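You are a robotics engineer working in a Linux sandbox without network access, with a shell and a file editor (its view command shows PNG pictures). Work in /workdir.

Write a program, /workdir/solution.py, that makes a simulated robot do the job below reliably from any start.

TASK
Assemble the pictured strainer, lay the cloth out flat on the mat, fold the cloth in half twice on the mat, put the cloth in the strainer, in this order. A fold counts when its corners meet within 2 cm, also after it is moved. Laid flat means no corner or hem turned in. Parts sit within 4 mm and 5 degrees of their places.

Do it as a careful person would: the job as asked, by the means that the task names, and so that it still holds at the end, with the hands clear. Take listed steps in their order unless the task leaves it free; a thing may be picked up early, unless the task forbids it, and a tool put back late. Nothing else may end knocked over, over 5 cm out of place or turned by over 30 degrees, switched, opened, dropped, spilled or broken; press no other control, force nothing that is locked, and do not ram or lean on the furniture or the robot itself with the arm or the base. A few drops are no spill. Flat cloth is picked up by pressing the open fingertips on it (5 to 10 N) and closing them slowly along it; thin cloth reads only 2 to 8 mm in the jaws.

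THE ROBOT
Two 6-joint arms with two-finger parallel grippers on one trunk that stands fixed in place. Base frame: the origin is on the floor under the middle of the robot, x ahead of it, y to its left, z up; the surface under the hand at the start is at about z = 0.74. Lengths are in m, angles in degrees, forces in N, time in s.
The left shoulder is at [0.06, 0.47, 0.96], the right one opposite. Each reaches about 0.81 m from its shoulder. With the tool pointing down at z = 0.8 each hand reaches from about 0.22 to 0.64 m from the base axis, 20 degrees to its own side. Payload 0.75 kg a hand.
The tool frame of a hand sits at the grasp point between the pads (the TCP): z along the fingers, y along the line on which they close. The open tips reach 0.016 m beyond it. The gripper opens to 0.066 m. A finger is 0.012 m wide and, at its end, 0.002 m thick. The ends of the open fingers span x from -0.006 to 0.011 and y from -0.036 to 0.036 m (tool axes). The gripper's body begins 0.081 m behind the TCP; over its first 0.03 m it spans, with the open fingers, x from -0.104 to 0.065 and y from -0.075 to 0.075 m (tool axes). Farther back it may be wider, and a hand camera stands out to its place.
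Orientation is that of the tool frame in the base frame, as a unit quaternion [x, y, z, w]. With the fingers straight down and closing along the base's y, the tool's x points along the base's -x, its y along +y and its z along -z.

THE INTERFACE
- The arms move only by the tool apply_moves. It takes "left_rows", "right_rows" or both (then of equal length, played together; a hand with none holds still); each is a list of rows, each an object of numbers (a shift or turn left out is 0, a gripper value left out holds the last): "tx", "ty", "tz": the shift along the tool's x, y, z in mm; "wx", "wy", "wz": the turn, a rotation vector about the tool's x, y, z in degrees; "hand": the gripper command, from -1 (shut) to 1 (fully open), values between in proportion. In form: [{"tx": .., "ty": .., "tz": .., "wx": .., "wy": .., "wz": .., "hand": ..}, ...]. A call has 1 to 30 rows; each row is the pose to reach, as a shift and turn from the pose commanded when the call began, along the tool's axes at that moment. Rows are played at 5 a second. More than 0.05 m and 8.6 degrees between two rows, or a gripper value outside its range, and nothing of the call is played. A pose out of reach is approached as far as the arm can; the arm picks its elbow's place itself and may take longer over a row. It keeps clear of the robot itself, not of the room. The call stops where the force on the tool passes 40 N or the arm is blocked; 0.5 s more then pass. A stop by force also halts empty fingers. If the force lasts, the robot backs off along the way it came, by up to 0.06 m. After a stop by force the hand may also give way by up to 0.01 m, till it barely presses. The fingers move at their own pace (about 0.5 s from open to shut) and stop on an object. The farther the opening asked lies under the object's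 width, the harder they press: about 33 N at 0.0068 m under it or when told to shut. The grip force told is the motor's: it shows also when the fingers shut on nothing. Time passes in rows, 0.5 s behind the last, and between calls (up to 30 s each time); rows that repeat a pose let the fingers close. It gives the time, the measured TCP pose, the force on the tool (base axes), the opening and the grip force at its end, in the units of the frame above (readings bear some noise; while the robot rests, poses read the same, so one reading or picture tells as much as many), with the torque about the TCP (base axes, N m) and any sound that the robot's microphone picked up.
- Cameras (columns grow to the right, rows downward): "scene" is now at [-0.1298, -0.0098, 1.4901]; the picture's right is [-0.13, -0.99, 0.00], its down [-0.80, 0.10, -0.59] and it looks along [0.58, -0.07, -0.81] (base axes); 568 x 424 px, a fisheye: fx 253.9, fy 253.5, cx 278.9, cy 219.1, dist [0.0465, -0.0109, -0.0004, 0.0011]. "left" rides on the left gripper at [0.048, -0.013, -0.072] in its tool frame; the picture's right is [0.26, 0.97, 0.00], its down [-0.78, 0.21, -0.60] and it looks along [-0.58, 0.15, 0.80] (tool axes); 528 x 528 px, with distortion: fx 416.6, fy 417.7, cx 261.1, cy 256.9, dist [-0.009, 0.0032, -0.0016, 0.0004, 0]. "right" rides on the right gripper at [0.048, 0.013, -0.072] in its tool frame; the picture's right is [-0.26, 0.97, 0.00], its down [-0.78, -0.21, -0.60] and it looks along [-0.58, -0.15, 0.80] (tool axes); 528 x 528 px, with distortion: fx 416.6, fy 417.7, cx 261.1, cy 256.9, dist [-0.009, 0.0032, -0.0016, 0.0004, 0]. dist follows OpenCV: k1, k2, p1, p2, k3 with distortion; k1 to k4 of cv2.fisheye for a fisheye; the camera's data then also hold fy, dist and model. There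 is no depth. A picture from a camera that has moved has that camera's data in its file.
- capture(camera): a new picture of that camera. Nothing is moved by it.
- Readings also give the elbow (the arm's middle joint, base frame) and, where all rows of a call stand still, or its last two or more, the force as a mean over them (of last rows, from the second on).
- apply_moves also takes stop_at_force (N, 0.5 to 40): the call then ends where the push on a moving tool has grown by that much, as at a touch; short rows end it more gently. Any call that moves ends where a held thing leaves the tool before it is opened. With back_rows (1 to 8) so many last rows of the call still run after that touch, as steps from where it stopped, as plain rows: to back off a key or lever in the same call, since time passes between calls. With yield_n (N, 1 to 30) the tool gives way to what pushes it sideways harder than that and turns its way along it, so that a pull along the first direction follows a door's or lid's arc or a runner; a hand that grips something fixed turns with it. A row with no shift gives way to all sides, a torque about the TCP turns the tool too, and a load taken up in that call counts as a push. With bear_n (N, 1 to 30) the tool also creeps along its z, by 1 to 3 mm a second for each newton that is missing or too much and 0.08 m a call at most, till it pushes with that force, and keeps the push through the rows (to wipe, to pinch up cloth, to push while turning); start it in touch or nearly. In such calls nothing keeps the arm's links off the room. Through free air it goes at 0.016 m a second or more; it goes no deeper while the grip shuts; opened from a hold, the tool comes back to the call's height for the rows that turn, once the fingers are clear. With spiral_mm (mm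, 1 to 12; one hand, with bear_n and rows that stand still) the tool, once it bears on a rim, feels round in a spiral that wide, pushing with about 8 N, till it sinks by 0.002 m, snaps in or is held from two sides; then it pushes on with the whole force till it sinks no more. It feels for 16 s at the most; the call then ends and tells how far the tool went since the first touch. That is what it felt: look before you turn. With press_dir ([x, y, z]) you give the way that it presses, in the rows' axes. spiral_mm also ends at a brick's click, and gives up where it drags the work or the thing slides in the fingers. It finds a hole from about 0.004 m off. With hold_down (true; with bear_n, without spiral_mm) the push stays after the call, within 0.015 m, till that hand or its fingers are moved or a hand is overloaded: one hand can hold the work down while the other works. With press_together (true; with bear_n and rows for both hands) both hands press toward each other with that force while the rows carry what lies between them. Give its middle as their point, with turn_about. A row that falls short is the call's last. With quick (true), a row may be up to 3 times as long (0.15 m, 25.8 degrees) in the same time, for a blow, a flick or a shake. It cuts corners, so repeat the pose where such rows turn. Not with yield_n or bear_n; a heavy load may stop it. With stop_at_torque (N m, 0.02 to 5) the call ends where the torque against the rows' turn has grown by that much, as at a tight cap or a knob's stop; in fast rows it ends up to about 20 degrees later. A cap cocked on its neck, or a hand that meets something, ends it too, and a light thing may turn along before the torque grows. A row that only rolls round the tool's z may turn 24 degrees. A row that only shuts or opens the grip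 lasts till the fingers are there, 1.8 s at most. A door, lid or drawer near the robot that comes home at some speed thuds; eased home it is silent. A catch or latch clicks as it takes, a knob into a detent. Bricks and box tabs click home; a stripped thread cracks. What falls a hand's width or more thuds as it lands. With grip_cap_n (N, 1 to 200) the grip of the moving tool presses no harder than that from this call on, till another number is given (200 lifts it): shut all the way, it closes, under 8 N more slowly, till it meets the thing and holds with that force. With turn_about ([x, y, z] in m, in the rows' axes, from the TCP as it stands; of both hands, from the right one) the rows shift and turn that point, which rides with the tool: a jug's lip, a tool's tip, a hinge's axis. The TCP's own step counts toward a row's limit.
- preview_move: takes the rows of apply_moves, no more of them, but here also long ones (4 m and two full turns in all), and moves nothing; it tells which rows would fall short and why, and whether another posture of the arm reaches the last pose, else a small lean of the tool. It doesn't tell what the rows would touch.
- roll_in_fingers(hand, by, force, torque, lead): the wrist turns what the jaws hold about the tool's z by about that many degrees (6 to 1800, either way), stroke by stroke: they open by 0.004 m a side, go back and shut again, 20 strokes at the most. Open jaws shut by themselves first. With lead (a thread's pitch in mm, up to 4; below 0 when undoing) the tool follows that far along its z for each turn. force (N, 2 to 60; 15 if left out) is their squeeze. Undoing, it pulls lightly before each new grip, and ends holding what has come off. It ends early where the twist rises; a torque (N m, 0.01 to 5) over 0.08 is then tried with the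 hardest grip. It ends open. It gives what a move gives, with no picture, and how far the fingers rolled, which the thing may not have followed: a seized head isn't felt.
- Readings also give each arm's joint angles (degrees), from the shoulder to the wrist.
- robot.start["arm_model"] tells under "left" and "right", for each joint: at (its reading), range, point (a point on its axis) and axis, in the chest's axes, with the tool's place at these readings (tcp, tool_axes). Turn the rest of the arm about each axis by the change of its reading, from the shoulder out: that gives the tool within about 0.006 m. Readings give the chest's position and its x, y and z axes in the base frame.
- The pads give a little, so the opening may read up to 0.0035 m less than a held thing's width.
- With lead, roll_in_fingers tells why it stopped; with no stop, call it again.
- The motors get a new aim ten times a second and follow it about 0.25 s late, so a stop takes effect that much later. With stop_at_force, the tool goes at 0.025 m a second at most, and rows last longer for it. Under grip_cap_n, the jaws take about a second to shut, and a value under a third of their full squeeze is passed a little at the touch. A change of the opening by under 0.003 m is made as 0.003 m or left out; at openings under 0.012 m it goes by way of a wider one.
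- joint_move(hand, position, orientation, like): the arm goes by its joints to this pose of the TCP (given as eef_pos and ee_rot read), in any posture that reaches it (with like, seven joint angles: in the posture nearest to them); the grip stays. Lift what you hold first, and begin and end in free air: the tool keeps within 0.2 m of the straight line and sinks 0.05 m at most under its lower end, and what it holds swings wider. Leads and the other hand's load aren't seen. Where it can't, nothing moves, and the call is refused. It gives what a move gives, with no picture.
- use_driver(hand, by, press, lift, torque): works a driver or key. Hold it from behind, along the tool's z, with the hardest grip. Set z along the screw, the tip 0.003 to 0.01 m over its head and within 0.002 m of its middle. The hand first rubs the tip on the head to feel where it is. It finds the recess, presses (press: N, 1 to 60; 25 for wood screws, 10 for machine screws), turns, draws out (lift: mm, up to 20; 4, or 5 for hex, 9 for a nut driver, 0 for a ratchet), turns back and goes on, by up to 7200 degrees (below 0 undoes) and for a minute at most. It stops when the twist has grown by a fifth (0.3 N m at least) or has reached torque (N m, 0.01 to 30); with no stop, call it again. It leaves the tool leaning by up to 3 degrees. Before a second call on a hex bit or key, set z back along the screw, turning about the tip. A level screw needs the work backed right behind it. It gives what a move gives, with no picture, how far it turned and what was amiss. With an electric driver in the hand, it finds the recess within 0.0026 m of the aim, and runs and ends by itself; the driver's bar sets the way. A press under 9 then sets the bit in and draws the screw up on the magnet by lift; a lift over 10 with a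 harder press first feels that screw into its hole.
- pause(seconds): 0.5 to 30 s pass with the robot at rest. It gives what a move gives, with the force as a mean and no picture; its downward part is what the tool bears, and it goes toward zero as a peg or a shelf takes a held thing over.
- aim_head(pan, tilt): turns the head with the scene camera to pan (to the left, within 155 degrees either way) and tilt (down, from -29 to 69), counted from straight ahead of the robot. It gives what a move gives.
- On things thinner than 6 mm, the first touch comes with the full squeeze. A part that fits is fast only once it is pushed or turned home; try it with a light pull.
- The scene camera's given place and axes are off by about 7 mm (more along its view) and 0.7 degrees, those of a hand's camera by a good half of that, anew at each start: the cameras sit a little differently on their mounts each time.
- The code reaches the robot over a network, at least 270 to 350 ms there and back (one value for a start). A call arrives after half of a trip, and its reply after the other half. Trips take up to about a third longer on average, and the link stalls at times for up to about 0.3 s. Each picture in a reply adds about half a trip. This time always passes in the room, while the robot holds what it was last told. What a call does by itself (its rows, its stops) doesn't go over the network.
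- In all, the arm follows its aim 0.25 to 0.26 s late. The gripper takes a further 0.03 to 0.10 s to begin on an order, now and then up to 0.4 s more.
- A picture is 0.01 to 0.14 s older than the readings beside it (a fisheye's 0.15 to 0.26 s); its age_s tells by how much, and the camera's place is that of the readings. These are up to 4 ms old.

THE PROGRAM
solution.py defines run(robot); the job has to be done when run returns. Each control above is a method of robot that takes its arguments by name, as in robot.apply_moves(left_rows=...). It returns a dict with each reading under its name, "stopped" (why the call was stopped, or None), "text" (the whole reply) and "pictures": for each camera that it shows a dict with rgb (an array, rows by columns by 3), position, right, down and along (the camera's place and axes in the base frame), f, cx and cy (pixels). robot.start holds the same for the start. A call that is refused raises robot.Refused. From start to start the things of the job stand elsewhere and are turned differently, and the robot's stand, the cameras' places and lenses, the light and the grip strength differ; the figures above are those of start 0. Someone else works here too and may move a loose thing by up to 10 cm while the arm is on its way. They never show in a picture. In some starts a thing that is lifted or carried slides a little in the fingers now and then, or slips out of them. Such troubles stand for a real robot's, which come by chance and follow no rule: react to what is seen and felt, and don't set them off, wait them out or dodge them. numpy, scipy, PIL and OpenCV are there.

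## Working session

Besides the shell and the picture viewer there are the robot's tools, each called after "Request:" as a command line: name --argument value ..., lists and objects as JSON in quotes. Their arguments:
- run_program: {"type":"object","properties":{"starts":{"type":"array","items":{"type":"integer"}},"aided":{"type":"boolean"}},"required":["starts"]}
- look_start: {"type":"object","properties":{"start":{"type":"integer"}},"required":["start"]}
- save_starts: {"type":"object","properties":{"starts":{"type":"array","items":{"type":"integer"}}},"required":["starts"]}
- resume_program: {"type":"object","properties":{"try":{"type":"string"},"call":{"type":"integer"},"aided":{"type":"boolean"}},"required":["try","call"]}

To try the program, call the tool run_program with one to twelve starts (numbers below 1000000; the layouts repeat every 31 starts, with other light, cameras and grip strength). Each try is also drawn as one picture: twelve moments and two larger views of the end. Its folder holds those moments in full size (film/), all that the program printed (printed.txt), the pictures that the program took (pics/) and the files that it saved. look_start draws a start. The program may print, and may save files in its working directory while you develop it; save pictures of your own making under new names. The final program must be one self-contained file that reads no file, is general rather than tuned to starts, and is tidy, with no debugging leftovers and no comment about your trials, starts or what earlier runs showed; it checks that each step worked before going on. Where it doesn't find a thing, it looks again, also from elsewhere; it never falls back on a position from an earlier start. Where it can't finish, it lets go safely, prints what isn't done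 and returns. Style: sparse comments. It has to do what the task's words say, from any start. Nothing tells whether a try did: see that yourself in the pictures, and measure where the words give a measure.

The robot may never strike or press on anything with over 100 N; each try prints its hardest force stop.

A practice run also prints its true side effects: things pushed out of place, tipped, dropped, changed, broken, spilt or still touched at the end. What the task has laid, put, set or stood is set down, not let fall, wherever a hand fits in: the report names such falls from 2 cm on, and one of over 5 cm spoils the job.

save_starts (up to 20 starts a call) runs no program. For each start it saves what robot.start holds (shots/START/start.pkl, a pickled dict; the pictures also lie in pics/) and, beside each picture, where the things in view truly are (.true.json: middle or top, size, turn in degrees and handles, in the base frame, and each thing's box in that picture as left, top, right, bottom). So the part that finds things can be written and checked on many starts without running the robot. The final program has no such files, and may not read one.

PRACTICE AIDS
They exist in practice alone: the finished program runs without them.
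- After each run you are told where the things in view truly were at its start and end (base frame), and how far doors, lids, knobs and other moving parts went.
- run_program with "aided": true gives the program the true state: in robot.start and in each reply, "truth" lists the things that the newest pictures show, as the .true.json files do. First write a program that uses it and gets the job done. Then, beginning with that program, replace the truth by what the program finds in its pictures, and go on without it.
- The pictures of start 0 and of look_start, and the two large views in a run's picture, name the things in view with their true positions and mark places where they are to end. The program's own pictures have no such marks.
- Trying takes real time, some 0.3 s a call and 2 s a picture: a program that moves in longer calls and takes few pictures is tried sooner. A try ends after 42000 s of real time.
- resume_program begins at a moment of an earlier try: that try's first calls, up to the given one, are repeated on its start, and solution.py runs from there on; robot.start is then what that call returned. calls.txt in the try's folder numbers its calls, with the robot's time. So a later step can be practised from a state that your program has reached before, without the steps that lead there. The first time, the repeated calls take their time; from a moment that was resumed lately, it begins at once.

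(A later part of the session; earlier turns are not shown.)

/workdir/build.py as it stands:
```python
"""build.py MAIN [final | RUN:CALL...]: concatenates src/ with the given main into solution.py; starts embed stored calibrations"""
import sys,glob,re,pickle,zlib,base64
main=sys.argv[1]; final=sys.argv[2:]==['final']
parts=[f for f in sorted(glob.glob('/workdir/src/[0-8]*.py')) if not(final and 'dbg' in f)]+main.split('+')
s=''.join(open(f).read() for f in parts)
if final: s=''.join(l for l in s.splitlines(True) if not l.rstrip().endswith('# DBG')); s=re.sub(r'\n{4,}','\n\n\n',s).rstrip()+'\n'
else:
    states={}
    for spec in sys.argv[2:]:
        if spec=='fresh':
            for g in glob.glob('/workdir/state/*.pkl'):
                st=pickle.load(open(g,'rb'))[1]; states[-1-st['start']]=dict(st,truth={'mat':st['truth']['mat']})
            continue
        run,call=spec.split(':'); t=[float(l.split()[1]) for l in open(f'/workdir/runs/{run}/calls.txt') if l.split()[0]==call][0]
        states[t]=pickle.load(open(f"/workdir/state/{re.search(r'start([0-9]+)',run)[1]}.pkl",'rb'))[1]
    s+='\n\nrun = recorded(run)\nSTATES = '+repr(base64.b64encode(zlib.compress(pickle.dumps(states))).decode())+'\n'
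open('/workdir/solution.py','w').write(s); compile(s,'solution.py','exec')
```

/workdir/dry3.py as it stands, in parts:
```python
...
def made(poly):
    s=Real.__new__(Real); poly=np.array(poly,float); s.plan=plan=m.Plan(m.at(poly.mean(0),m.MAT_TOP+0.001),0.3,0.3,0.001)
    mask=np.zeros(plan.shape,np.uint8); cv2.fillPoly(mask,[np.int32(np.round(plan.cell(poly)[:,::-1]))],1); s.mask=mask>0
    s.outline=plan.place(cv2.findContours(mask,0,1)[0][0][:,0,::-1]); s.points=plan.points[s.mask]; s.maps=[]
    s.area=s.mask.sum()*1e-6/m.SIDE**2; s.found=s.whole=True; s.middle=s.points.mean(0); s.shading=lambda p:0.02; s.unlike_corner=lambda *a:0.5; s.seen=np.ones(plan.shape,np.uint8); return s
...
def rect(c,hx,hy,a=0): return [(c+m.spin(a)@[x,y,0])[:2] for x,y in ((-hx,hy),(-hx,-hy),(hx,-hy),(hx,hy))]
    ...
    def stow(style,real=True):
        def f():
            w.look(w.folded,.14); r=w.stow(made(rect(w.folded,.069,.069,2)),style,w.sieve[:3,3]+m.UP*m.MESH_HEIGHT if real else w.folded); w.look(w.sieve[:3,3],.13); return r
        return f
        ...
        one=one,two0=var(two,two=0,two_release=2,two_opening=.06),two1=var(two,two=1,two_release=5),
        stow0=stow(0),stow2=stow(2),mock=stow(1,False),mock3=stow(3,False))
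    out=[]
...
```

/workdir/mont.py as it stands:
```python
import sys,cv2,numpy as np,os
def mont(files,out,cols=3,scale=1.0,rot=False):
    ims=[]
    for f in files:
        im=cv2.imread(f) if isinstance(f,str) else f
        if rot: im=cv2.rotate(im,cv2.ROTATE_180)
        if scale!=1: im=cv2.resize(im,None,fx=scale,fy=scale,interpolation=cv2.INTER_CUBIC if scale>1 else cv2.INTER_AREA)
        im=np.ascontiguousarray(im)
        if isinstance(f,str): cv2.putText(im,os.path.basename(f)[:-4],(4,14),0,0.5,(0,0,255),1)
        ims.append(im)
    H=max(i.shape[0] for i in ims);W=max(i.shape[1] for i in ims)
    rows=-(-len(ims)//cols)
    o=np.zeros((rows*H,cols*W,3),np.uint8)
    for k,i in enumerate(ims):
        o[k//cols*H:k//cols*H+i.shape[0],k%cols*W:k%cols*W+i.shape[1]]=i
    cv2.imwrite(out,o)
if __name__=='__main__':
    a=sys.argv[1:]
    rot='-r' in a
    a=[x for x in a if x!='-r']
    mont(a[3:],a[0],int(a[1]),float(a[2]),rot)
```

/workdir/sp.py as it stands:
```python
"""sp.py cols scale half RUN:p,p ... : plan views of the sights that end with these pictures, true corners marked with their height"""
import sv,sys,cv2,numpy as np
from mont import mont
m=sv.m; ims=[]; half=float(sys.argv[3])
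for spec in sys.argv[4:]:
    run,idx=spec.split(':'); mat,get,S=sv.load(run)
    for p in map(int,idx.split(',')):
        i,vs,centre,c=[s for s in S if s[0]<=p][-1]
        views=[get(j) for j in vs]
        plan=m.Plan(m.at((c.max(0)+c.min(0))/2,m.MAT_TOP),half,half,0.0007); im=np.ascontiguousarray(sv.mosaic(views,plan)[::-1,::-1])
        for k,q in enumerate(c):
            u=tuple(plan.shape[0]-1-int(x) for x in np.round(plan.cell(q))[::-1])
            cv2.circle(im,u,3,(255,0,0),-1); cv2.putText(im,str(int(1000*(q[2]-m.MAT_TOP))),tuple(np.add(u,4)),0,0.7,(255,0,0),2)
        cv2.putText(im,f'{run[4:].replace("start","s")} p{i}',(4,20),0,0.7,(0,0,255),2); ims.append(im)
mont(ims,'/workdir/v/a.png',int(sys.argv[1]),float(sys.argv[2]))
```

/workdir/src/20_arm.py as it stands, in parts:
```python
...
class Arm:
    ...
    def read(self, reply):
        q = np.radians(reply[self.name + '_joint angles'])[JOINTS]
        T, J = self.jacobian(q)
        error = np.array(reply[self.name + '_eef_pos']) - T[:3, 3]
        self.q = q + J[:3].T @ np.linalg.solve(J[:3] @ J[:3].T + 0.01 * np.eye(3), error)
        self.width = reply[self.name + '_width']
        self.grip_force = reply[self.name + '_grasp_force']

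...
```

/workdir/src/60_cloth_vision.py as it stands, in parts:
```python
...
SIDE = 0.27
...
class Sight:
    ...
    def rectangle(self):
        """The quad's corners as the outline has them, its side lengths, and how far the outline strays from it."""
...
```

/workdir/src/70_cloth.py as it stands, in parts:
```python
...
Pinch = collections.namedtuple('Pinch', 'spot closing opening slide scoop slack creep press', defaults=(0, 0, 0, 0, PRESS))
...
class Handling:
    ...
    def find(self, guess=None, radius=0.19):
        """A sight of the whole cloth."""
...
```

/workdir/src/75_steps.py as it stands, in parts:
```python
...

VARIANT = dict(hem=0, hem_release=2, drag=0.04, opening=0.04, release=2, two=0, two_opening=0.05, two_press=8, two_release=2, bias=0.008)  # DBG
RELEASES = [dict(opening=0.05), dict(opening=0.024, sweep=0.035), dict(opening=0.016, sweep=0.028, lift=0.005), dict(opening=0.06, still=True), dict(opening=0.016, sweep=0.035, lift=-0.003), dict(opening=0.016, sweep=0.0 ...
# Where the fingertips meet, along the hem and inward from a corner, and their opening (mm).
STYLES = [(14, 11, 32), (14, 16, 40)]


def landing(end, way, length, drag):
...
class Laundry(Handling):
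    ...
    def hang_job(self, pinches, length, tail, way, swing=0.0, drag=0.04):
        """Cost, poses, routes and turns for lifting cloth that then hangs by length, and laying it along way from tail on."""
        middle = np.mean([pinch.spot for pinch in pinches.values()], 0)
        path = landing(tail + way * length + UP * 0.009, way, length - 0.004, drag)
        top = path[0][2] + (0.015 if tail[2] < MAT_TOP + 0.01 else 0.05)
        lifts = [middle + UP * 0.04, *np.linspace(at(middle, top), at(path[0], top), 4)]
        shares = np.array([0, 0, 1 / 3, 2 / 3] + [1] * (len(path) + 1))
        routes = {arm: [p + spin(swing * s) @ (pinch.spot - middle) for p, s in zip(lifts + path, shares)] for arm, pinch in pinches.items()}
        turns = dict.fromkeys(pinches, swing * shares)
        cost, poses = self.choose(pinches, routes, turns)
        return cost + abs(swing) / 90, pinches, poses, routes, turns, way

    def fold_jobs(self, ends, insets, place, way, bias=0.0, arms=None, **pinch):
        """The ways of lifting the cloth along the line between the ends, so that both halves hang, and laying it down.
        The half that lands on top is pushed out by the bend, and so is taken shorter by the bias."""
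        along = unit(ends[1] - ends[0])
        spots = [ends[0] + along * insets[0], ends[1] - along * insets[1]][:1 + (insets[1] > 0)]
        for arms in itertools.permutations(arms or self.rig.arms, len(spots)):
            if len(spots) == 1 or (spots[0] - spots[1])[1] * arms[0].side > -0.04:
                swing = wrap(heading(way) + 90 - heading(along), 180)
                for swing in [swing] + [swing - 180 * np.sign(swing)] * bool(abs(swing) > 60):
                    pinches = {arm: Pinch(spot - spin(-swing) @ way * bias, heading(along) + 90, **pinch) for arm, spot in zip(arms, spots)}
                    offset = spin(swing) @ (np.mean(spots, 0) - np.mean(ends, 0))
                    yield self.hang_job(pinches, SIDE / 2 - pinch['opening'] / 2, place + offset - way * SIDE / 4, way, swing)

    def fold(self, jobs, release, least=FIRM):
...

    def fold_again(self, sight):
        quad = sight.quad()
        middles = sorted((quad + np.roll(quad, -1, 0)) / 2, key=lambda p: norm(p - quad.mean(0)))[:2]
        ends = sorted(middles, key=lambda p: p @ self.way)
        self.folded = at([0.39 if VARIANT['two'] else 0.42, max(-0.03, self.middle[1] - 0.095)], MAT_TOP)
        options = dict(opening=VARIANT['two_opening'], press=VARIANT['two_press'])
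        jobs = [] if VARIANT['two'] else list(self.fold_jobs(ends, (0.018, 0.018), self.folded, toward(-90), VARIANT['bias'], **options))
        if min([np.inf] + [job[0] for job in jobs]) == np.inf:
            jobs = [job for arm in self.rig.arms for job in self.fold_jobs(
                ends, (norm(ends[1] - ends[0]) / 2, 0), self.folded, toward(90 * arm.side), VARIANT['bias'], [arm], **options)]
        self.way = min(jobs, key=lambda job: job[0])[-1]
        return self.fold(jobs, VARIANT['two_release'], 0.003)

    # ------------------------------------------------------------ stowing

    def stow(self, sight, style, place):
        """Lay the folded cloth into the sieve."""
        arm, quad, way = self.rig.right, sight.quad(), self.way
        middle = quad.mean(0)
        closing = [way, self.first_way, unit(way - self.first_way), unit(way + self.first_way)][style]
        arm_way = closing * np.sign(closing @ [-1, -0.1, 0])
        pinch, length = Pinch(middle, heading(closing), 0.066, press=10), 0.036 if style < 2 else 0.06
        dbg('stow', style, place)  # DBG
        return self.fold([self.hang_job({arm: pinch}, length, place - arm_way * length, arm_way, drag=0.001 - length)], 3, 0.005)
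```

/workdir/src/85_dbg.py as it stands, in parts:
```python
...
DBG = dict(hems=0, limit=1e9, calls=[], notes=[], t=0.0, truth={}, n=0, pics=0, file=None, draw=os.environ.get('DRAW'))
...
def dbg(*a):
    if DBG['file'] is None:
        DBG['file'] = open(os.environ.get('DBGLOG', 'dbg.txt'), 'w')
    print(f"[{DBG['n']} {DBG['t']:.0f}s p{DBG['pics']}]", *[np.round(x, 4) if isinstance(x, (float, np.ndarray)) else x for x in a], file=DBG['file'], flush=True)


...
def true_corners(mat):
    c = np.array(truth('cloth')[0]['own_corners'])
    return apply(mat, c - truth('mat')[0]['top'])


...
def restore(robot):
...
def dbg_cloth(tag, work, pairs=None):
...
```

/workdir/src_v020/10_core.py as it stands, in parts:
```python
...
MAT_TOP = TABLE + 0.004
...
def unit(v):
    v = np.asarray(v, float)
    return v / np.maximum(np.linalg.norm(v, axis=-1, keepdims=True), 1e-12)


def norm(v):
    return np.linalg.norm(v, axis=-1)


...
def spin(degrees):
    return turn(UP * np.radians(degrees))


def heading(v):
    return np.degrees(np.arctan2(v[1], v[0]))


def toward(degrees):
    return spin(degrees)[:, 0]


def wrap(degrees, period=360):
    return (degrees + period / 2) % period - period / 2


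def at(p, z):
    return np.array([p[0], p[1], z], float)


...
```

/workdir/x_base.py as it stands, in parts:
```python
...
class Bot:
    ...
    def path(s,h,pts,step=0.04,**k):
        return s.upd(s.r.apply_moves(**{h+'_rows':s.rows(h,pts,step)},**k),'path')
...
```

```bash
cd /workdir && python3 - <<'E'
import re
f='src/75_steps.py'; s=open(f).read()
s=s.replace("two_release=2, bias=0.008)  # DBG","two_release=2, bias=0.008, side=1, inset=0.052, stow_release=3)  # DBG")
s=s.replace("top = path[0][2] + (0.015 if tail[2] < MAT_TOP + 0.01 else 0.05)","top = path[0][2] + (0.03 if tail[2] < MAT_TOP + 0.01 else 0.055)")
s=s.replace("yield self.hang_job(pinches, SIDE / 2 - pinch['opening'] / 2, place","yield self.hang_job(pinches, SIDE / 2 - PLEAT, place")
s=s.replace("STYLES = [(14, 11, 32), (14, 16, 40)]\n","STYLES = [(14, 11, 32), (14, 16, 40)]\nPLEAT = 0.015\n")
a=s.index("    def fold_again(self, sight):")
s=s[:a]+'''    def fold_again(self, sight):
        quad = sight.quad()
        middles = sorted((quad + np.roll(quad, -1, 0)) / 2, key=lambda p: norm(p - quad.mean(0)))[:2]
        ends = sorted(middles, key=lambda p: p @ self.way)
        self.folded = at([0.39 if VARIANT['two'] else 0.42, max(-0.03, self.middle[1] - 0.095)], MAT_TOP)
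        options, self.way = dict(opening=VARIANT['two_opening'], press=VARIANT['two_press']), toward(90 * VARIANT['side'])
        jobs = [] if VARIANT['two'] else list(self.fold_jobs(ends, (0.018, 0.018), self.folded, self.way, VARIANT['bias'], **options))
        if min([np.inf] + [job[0] for job in jobs]) == np.inf:
            arm = self.rig.left if VARIANT['side'] > 0 else self.rig.right
            jobs = self.fold_jobs(ends, (norm(ends[1] - ends[0]) / 2, 0), self.folded, self.way, VARIANT['bias'], [arm], **options)
        return self.fold(jobs, VARIANT['two_release'], 0.003)

    # ------------------------------------------------------------ stowing

    def stow(self, sight, place):
        """Take the folded cloth by a pleat behind its four corners, and lay it into the sieve."""
        arm, quad = self.rig.right, sight.quad()
        corner = min(quad, key=lambda p: p @ (self.way + self.first_way))
        way = unit(corner - quad.mean(0))
        pinch, length = Pinch(corner - way * VARIANT['inset'], heading(way), 0.066, press=10), 0.19 - VARIANT['inset'] - PLEAT
        swing = wrap(45 - heading(way), 90)
        way = spin(swing) @ way
        dbg('stow', place)  # DBG
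        return self.fold([self.hang_job({arm: pinch}, length, place - way * 0.095, way, swing)], VARIANT['stow_release'], 0.005)
'''
open(f,'w').write(s)
f='dry3.py'; s=open(f).read()
s=s.replace("w.stow(made(rect(w.folded,.069,.069,2)),style,","w.stow(made(rect(w.folded,.069,.069,2)),")
s=s.replace("stow0=stow(0),stow2=stow(2),mock=stow(1,False),mock3=stow(3,False))","stow=stow(0),mock=stow(1,False))")
open(f,'w').write(s)
E
cat > exp/r4.py <<'E'


def report(work, tag, done, radius):
    sight = work.find(work.folded, radius if done else 0.19)
    q, sides, stray = sight.rectangle()
    dbg_cloth(tag, work, DBG['pairs'] or []); dbg('shape', done, sight.area, np.round(sides * 1000), stray)
    return sight


def run(robot):
    rig, mat, sieve = restore(robot)
    work = Laundry(rig, mat, sieve)
    work.way = work.first_way = toward(180)
    VARIANT.update(OPTIONS)
    try:
        sight = work.find(at(true_corners(mat).mean(0) - [0.067, 0, 0], MAT_TOP), 0.17)
        sight = report(work, 'FOLD2', work.fold_again(sight), 0.14)
        if norm(DBG['corners'][:, None] - DBG['corners'][None]).max() < 0.035:
            report(work, 'MOVED', work.stow(sight, work.folded), 0.14)
    except Exception as e:
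        dbg('FAILED', e, traceback.format_exc()); print('FAILED', e)
E
cat > rr.sh <<'E'
#!/bin/bash
# rr.sh MAIN 'dict options' RUN:CALL...
printf '\n\nOPTIONS = dict(%s)\n' "$2" > /tmp/opt.py
m=$1; shift; shift
python3 build.py $m+/tmp/opt.py "$@"
E
chmod +x rr.sh; ./rr.sh exp/r4.py "two=0,two_opening=0.06,two_release=2,bias=0.003,side=1" 021_start9:87 021_start6:140 021_start7:96 && python3 dry3.py two0 stow mock two1 && grep -E "fold plan" /tmp/dbg.txt | cut -c1-170
```

```text
-0.05 two0 True rows 114 cpu 3.2 {'jump': 0.233, 'gap': 0.009}
-0.05 two1 True rows 120 cpu 0.9 {'jump': 0.184, 'gap': 0.012}
-0.05 stow True rows 135 cpu 1.0 {'jump': 0.21, 'gap': 0.018}
-0.05 mock True rows 133 cpu 1.0 {'jump': 0.099, 'gap': 0.018}
0 two0 True rows 124 cpu 1.3 {'jump': 0.145, 'gap': 0.029}
0 two1 True rows 123 cpu 0.8 {'jump': 0.188, 'gap': 0.011}
0 stow True rows 132 cpu 0.9 {'jump': 0.219, 'gap': 0.018}
0 mock True rows 131 cpu 0.9 {'jump': 0.099, 'gap': 0.018}
0.05 two0 True rows 122 cpu 1.2 {'jump': 0.145, 'gap': 0.022}
0.05 two1 True rows 123 cpu 0.7 {'jump': 0.184, 'gap': 0.015}
0.05 stow True rows 129 cpu 0.9 {'jump': 0.234, 'gap': 0.018}
0.05 mock True rows 130 cpu 0.9 {'jump': 0.099, 'gap': 0.018}
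0.1 two0 True rows 118 cpu 4.4 {'jump': 0.221, 'gap': 0.011}
0.1 two1 True rows 122 cpu 0.8 {'jump': 0.226, 'gap': 0.017}
0.1 stow True rows 145 cpu 0.9 {'jump': 0.158, 'gap': 0.398}
0.1 mock True rows 143 cpu 1.0 {'jump': 0.13, 'gap': 0.048}
[0 0s p0] fold plan 6.8978 [('right', array([ 0.4812, -0.0315]), -1), ('left', array([ 0.3792, -0.0345]), -1)] 90.0
[0 0s p0] fold plan 2.1654 [('left', array([ 0.3902, -0.033 ]), -1)] 90.0
[0 0s p0] fold plan 0.0327 [('right', array([ 0.4231, -0.0613]), -1)] -45.0
[0 0s p0] fold plan 0.0805 [('right', array([ 0.4231, -0.0613]), -1)] -45.0
[0 0s p0] fold plan 2.6569 [('left', array([ 0.4302, -0.008 ]), -1)] 90.0
[0 0s p0] fold plan 1.8748 [('left', array([ 0.3902, -0.008 ]), -1)] 90.0
[0 0s p0] fold plan 0.0327 [('right', array([ 0.4231, -0.0613]), -1)] -45.0
[0 0s p0] fold plan 0.0805 [('right', array([ 0.4231, -0.0613]), -1)] -45.0
[0 0s p0] fold plan 2.1524 [('left', array([0.4302, 0.017 ]), -1)] 90.0
[0 0s p0] fold plan 1.8777 [('left', array([0.3902, 0.017 ]), -1)] 90.0
[0 0s p0] fold plan 0.0327 [('right', array([ 0.4231, -0.0613]), -1)] -45.0
[0 0s p0] fold plan 0.0805 [('right', array([ 0.4231, -0.0613]), -1)] -45.0
[0 0s p0] fold plan 7.7087 [('left', array([0.4812, 0.0685]), -1), ('right', array([0.3792, 0.0655]), -1)] 90.0
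[0 0s p0] fold plan 1.2099 [('left', array([0.3902, 0.067 ]), -1)] 90.0
[0 0s p0] fold plan 0.1819 [('right', array([ 0.4231, -0.0263]), -1)] -45.0
[0 0s p0] fold plan 0.3973 [('right', array([ 0.4231, -0.0263]), -1)] -45.0
```

```bash
cd /workdir && ./rr.sh exp/r4.py "two=1,two_opening=0.06,two_release=2,bias=0.003,side=1" 021_start9:87 021_start6:140 021_start7:96
```

```text
(no output)
```

Request:
resume_program --try "021_start9" --call 87 --aided true

```text
start 9: the program ran to its end; ended at 260 s after 42 calls; force stops 0; side effects: none; picture: runs/022_start9/film.png
truly, at the start (base frame, m): bearer rail middle [0.545, -0.376, 0.757], turned -92.0 degrees; bearer rail middle [0.601, -0.354, 0.757], turned -83.0 degrees; bearer rail middle [0.679, -0.311, 0.757], turned 91.0 degrees; strainer middle [0.392, 0.32, 0.758], turned -93.0 degrees; cloth middle [0.601, 0.298, 0.757], its own corners [[0.647, 0.389, 0.741], [0.63, 0.29, 0.741], [0.591, 0.186, 0.766], [0.613, 0.357, 0.742]], 27% lying open; mat top [0.453, 0.0, 0.744], turned 90.0 degrees; strain sieve top [0.392, 0.32, 0.751], turned -93.0 degrees
truly, at the end (base frame, m): bearer rail middle [0.545, -0.376, 0.757], turned -92.0 degrees; bearer rail middle [0.601, -0.354, 0.757], turned -83.0 degrees; bearer rail middle [0.679, -0.311, 0.757], turned 91.0 degrees; strainer middle [0.363, 0.537, 0.758], turned -94.0 degrees; cloth middle [0.373, -0.046, 0.75], its own corners [[0.448, -0.072, 0.75], [0.445, -0.07, 0.747], [0.437, -0.085, 0.748], [0.439, -0.082, 0.748]], 25% lying open; mat top [0.453, 0.0, 0.744], turned 90.0 degrees; strain sieve top [0.363, 0.537, 0.751], turned -94.0 degrees; stoneware dish middle [0.398, -0.325, 0.765], turned -90.0 degrees
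```

```bash
cd /workdir; d=$(ls -dt runs/* | head -1); echo $d; cut -c1-260 $d/dbg.txt; ls $d/pics | grep png | tr '\n' ' '
```

```text
runs/022_start9
[1 168s p0] restored 9
[6 171s p2] fold plan 2.0264 [('left', array([ 0.4417, -0.0023]), 0)] 90.0
[12 185s p2] pressed [('left', array([ 1.4, -2.1,  2. , -0.3, -0.3, -0. ]), [2.6, -4.5, 13.1], array([-1. ,  0. , -0.1]), 4)]
[13 192s p2] pinched [('left', 0.0036, array([0.4, 1.1, 2.3]))] [60]
[13 192s p2] gathered open 0.41 gaps [([16, 210, 0], 1), ([13, 210, 0], 2)] most 212 [[518, 94, 1], [519, 92, 2], [506, -119, 2], [502, -117, 1]]
[17 200s p3] lifted open 0.11 gaps [([9, 0, 5], 59), ([-9, 13, -6], 51)] most 20 [[471, -147, 59], [458, -134, 51], [467, -147, 57], [462, -147, 54]]
[17 200s p3] [3.6, 66.0] [array([ 0.3898, -0.135 ,  0.9006])]
[19 205s p4] laid open 0.24 gaps [([10, 12, 5], 6), ([-1, 18, 2], 3)] most 18 [[474, -71, 6], [464, -68, 3], [465, -86, 1], [464, -83, 1]]
[19 205s p4] [('left', 28, array([-0. , -2.6,  3.3]))] [3.9, 66.0]
[20 207s p4] opened open 0.25 gaps [([11, 10, 4], 5), ([0, 15, 2], 3)] most 16 [[474, -71, 5], [464, -68, 3], [464, -83, 1], [463, -81, 1]]
[24 214s p6] FOLD2 open 0.26 gaps [([14, 8, 4], 6), ([5, 11, -1], 3)] most 16 [[464, -50, 6], [456, -48, 3], [451, -59, 4], [450, -58, 2]]
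[24 214s p6] shape True 0.2713 [122. 145. 151. 146.] 0.0079
[24 214s p6] stow [ 0.39  -0.03   0.744]
[24 214s p6] fold plan 0.0553 [('right', array([ 0.423 , -0.0172]), -1)] -45.0
[30 226s p6] pressed [('right', array([-0.6,  1.5,  2.1, -0.1, -0.7,  0.7]), [-2.3, -2.4, 16.9], array([-0.7, -0.7,  0. ]), 0)]
[31 234s p6] pinched [('right', 0.0066, array([ 1.7, -1.7,  2.5]))] [66]
[31 234s p6] gathered open 0.19 gaps [([-5, 2, -2], 0), ([-2, -1, -1], 2)] most 16 [[441, -32, 2], [436, -30, 0], [429, -39, 3], [427, -40, 2]]
[35 242s p7] lifted open 0.12 gaps [([-5, 0, -3], 140), ([-3, 1, 0], 149)] most 15 [[307, 38, 143], [302, 38, 140], [296, 40, 149], [293, 40, 149]]
[35 242s p7] [66.0, 6.3] [array([0.2962, 0.0633, 0.903 ])]
[37 246s p8] laid open 0.2 gaps [([-2, 2, -2], 1), ([-2, 1, 0], 4)] most 15 [[423, -75, 3], [421, -73, 1], [410, -74, 4], [408, -74, 4]]
[37 246s p8] [('right', 0, array([0.7, 1. , 2.8]))] [66.0, 6.3]
[38 253s p8] opened open 0.24 gaps [([-1, 2, -2], 3), ([0, 5, -2], 3)] most 18 [[447, -76, 5], [446, -74, 3], [435, -89, 5], [435, -84, 3]]
[42 259s p10] MOVED open 0.25 gaps [([-3, 2, -3], 3), ([2, 3, 0], 4)] most 17 [[456, -72, 6], [453, -70, 3], [445, -85, 4], [447, -82, 4]]
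[42 259s p10] shape True 0.2535 [130. 130. 142. 148.] 0.0155
[42 259s p10] cpu 3.3897
110_right.png 116_left.png 117_right.png 127_left.png 131_scene.png 137_left.png 138_right.png 147_right.png 152_scene.png 158_left.png 159_right.png 
```

```bash
cd /workdir && python3 - <<'E'
import cv2
from mont import mont
d='runs/022_start9/pics/'
ims=[cv2.imread(d+f) for f in ['137_left.png','138_right.png','127_left.png','158_left.png','159_right.png','147_right.png']]
for k in (0,1,3,4): ims[k]=cv2.resize(ims[k][100:400,100:400],(528,528),interpolation=cv2.INTER_CUBIC)
mont(ims,'v/a.png',3,1.0)
E
```

```text
(no output)
```

View /workdir/v/a.png

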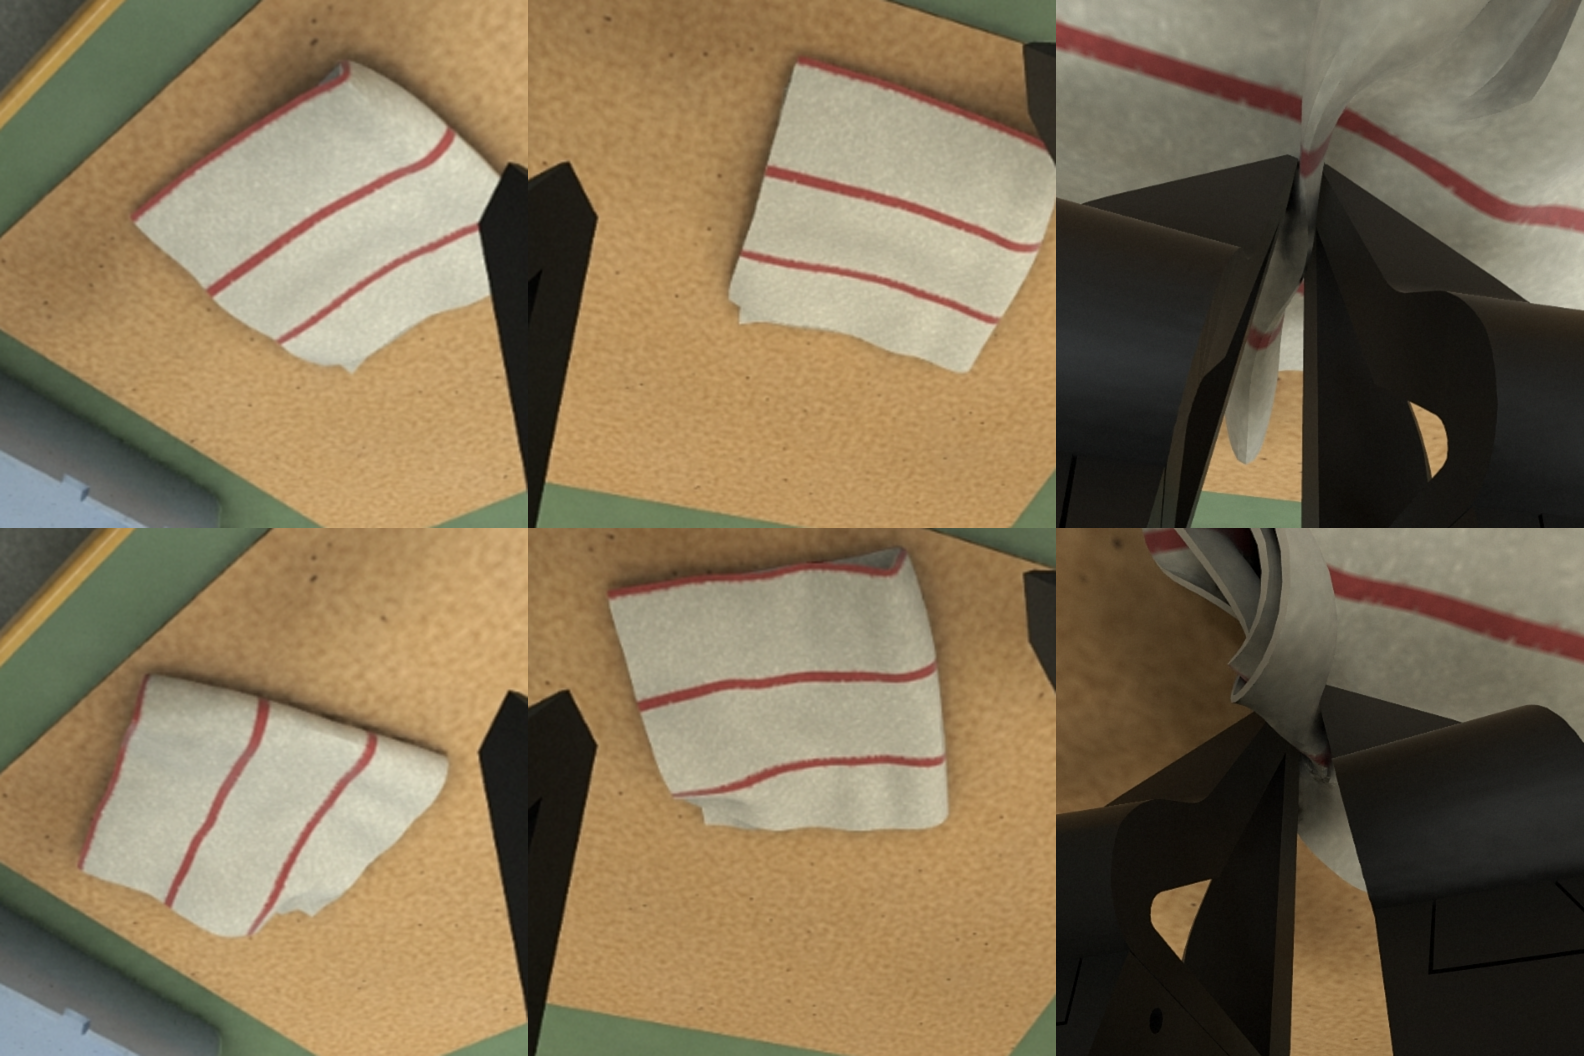

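```bash
cd /workdir && for s in 4 5; do echo == $s; sed -n '/FLAT/,/FOLD1/p' runs/021_start$s/dbg.txt | cut -c1-300; done; grep -h "^STYLES" src_v019/75* src_v020/75*; python3 sp.py 4 1.0 0.2 021_start4:16,21 021_start5:10,15 021_start2:11,13,15,17,19 021_start3:13,15,17
```

```text
== 4
[119 297s p16] FLAT open 0.96 top 0.758 [[547, 142, 6], [560, -129, 1], [298, -148, 2], [285, 120, 8]] sides [271 263 268 262]
[119 297s p16] fold plan 1.4908 [('left', array([0.4224, 0.1541]), -1), ('right', array([ 0.4285, -0.0699]), -1)] 180.0
[125 311s p16] pressed [('left', array([ 1.4, -0. ,  1. , -0.2, -0.2,  0.3]), [1.1, 0.8, 13.5], array([ 0., -1.,  0.]), 0), ('right', array([ 0.7,  0.2,  1.3,  0.1, -0.3,  0.1]), [-2.1, -0.3, 8.2], array([ 0., -1.,  0.]), 0)]
[126 314s p16] pinched [('left', 0.002, array([0.8, 0.6, 1.2])), ('right', 0.0022, array([-1.4, -1.6,  1.6]))] [40, 40]
[126 314s p16] gathered open 0.89 gaps [([-235, -21, 4], 10), ([-240, -24, 0], 1)] most 369 [[528, 144, 6], [549, -129, 1], [308, -153, 1], [292, 123, 10]]
[131 321s p18] lifted open 0.1 gaps [([-15, -14, -28], 1), ([0, -23, -3], 16)] most 290 [[499, 119, 29], [488, -148, 19], [488, -171, 16], [484, 105, 1]]
[131 321s p18] [2.0, 2.2] [array([0.4954, 0.1336, 0.8797]), array([ 0.4929, -0.0918,  0.8812])]
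[133 326s p19] laid open 0.51 gaps [([30, -18, -5], 1), ([-2, -21, 0], 2)] most 293 [[441, 122, 6], [466, -149, 2], [464, -170, 2], [471, 104, 1]]
[133 326s p19] [('left', 28, array([ 1.6, -0.8,  1. ])), ('right', 28, array([-0. , -1.1,  0.5]))] [2.0, 2.2]
[134 328s p19] opened open 0.53 gaps [([29, -18, -5], 1), ([-2, -22, 0], 2)] most 293 [[442, 122, 6], [466, -149, 2], [463, -171, 2], [471, 104, 1]]
[138 335s p21] FOLD1 open 0.53 gaps [([29, -18, -5], 1), ([-2, -22, 0], 2)] most 293 [[442, 122, 6], [466, -149, 2], [463, -171, 2], [471, 104, 1]]
== 5
[84 198s p10] FLAT open 0.96 top 0.76 [[530, 183, 14], [270, 140, 7], [320, -127, 16], [579, -86, 1]] sides [264 271 263 274]
[84 198s p10] fold plan 1.3849 [('left', array([0.4079, 0.084 ]), -9), ('right', array([ 0.4456, -0.1408]), -9)] 180.0
[90 213s p10] pressed [('left', array([ 1.5, -0.8,  1.8,  0. , -0.2,  0.2]), [1.7, 0.7, 13.1], array([-0.2,  1. ,  0. ]), 0), ('right', array([ 0.4,  0.8,  1.9,  0.1, -0.3,  0.1]), [-2.7, -2.3, 13.8], array([-0.2,  1. ,  0. ]), 0)]
[91 220s p10] pinched [('left', 0.0026, array([-0.4, -0.9,  1.6])), ('right', 0.0022, array([-2.5, -2.8,  2.2]))] [40, 40]
[91 220s p10] gathered open 0.87 gaps [([-231, -42, -8], 6), ([-230, -44, 15], 16)] most 362 [[517, 182, 14], [286, 141, 6], [339, -130, 16], [568, -86, 1]]
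[96 228s p12] lifted open 0.12 gaps [([-38, -11, 1], 15), ([-19, -5, 9], 22)] most 279 [[505, 162, 14], [467, 152, 15], [479, -115, 22], [498, -110, 13]]
[96 228s p12] [2.6, 2.2] [array([0.4928, 0.0817, 0.8795]), array([ 0.4948, -0.1453,  0.8824])]
[98 233s p13] laid open 0.48 gaps [([-58, -6, -6], 1), ([-28, -3, 0], 1)] most 276 [[465, 160, 7], [407, 154, 1], [432, -115, 1], [460, -112, 1]]
[98 233s p13] [('left', 28, array([ 0.9, -1.2,  2.9])), ('right', 28, array([ 0.8,  0.5, -1.1]))] [2.6, 1.9]
[99 235s p13] opened open 0.49 gaps [([-58, -5, -6], 1), ([-29, -3, 0], 1)] most 276 [[466, 159, 7], [408, 154, 1], [431, -116, 1], [460, -113, 1]]
[104 243s p15] FOLD1 open 0.49 gaps [([-58, -5, -6], 1), ([-29, -3, 0], 1)] most 276 [[466, 159, 7], [408, 154, 1], [431, -116, 1], [460, -113, 1]]
STYLES = [(14, 11, 0, 32, 0), (14, 16, 0, 40, 0), (16, 24, 0, 40, 0), (45, 9, 90, 40, 20)]
STYLES = [(14, 11, 0, 32, 0), (14, 16, 0, 40, 0), (16, 24, 0, 40, 0), (45, 9, 90, 40, 20)]
```

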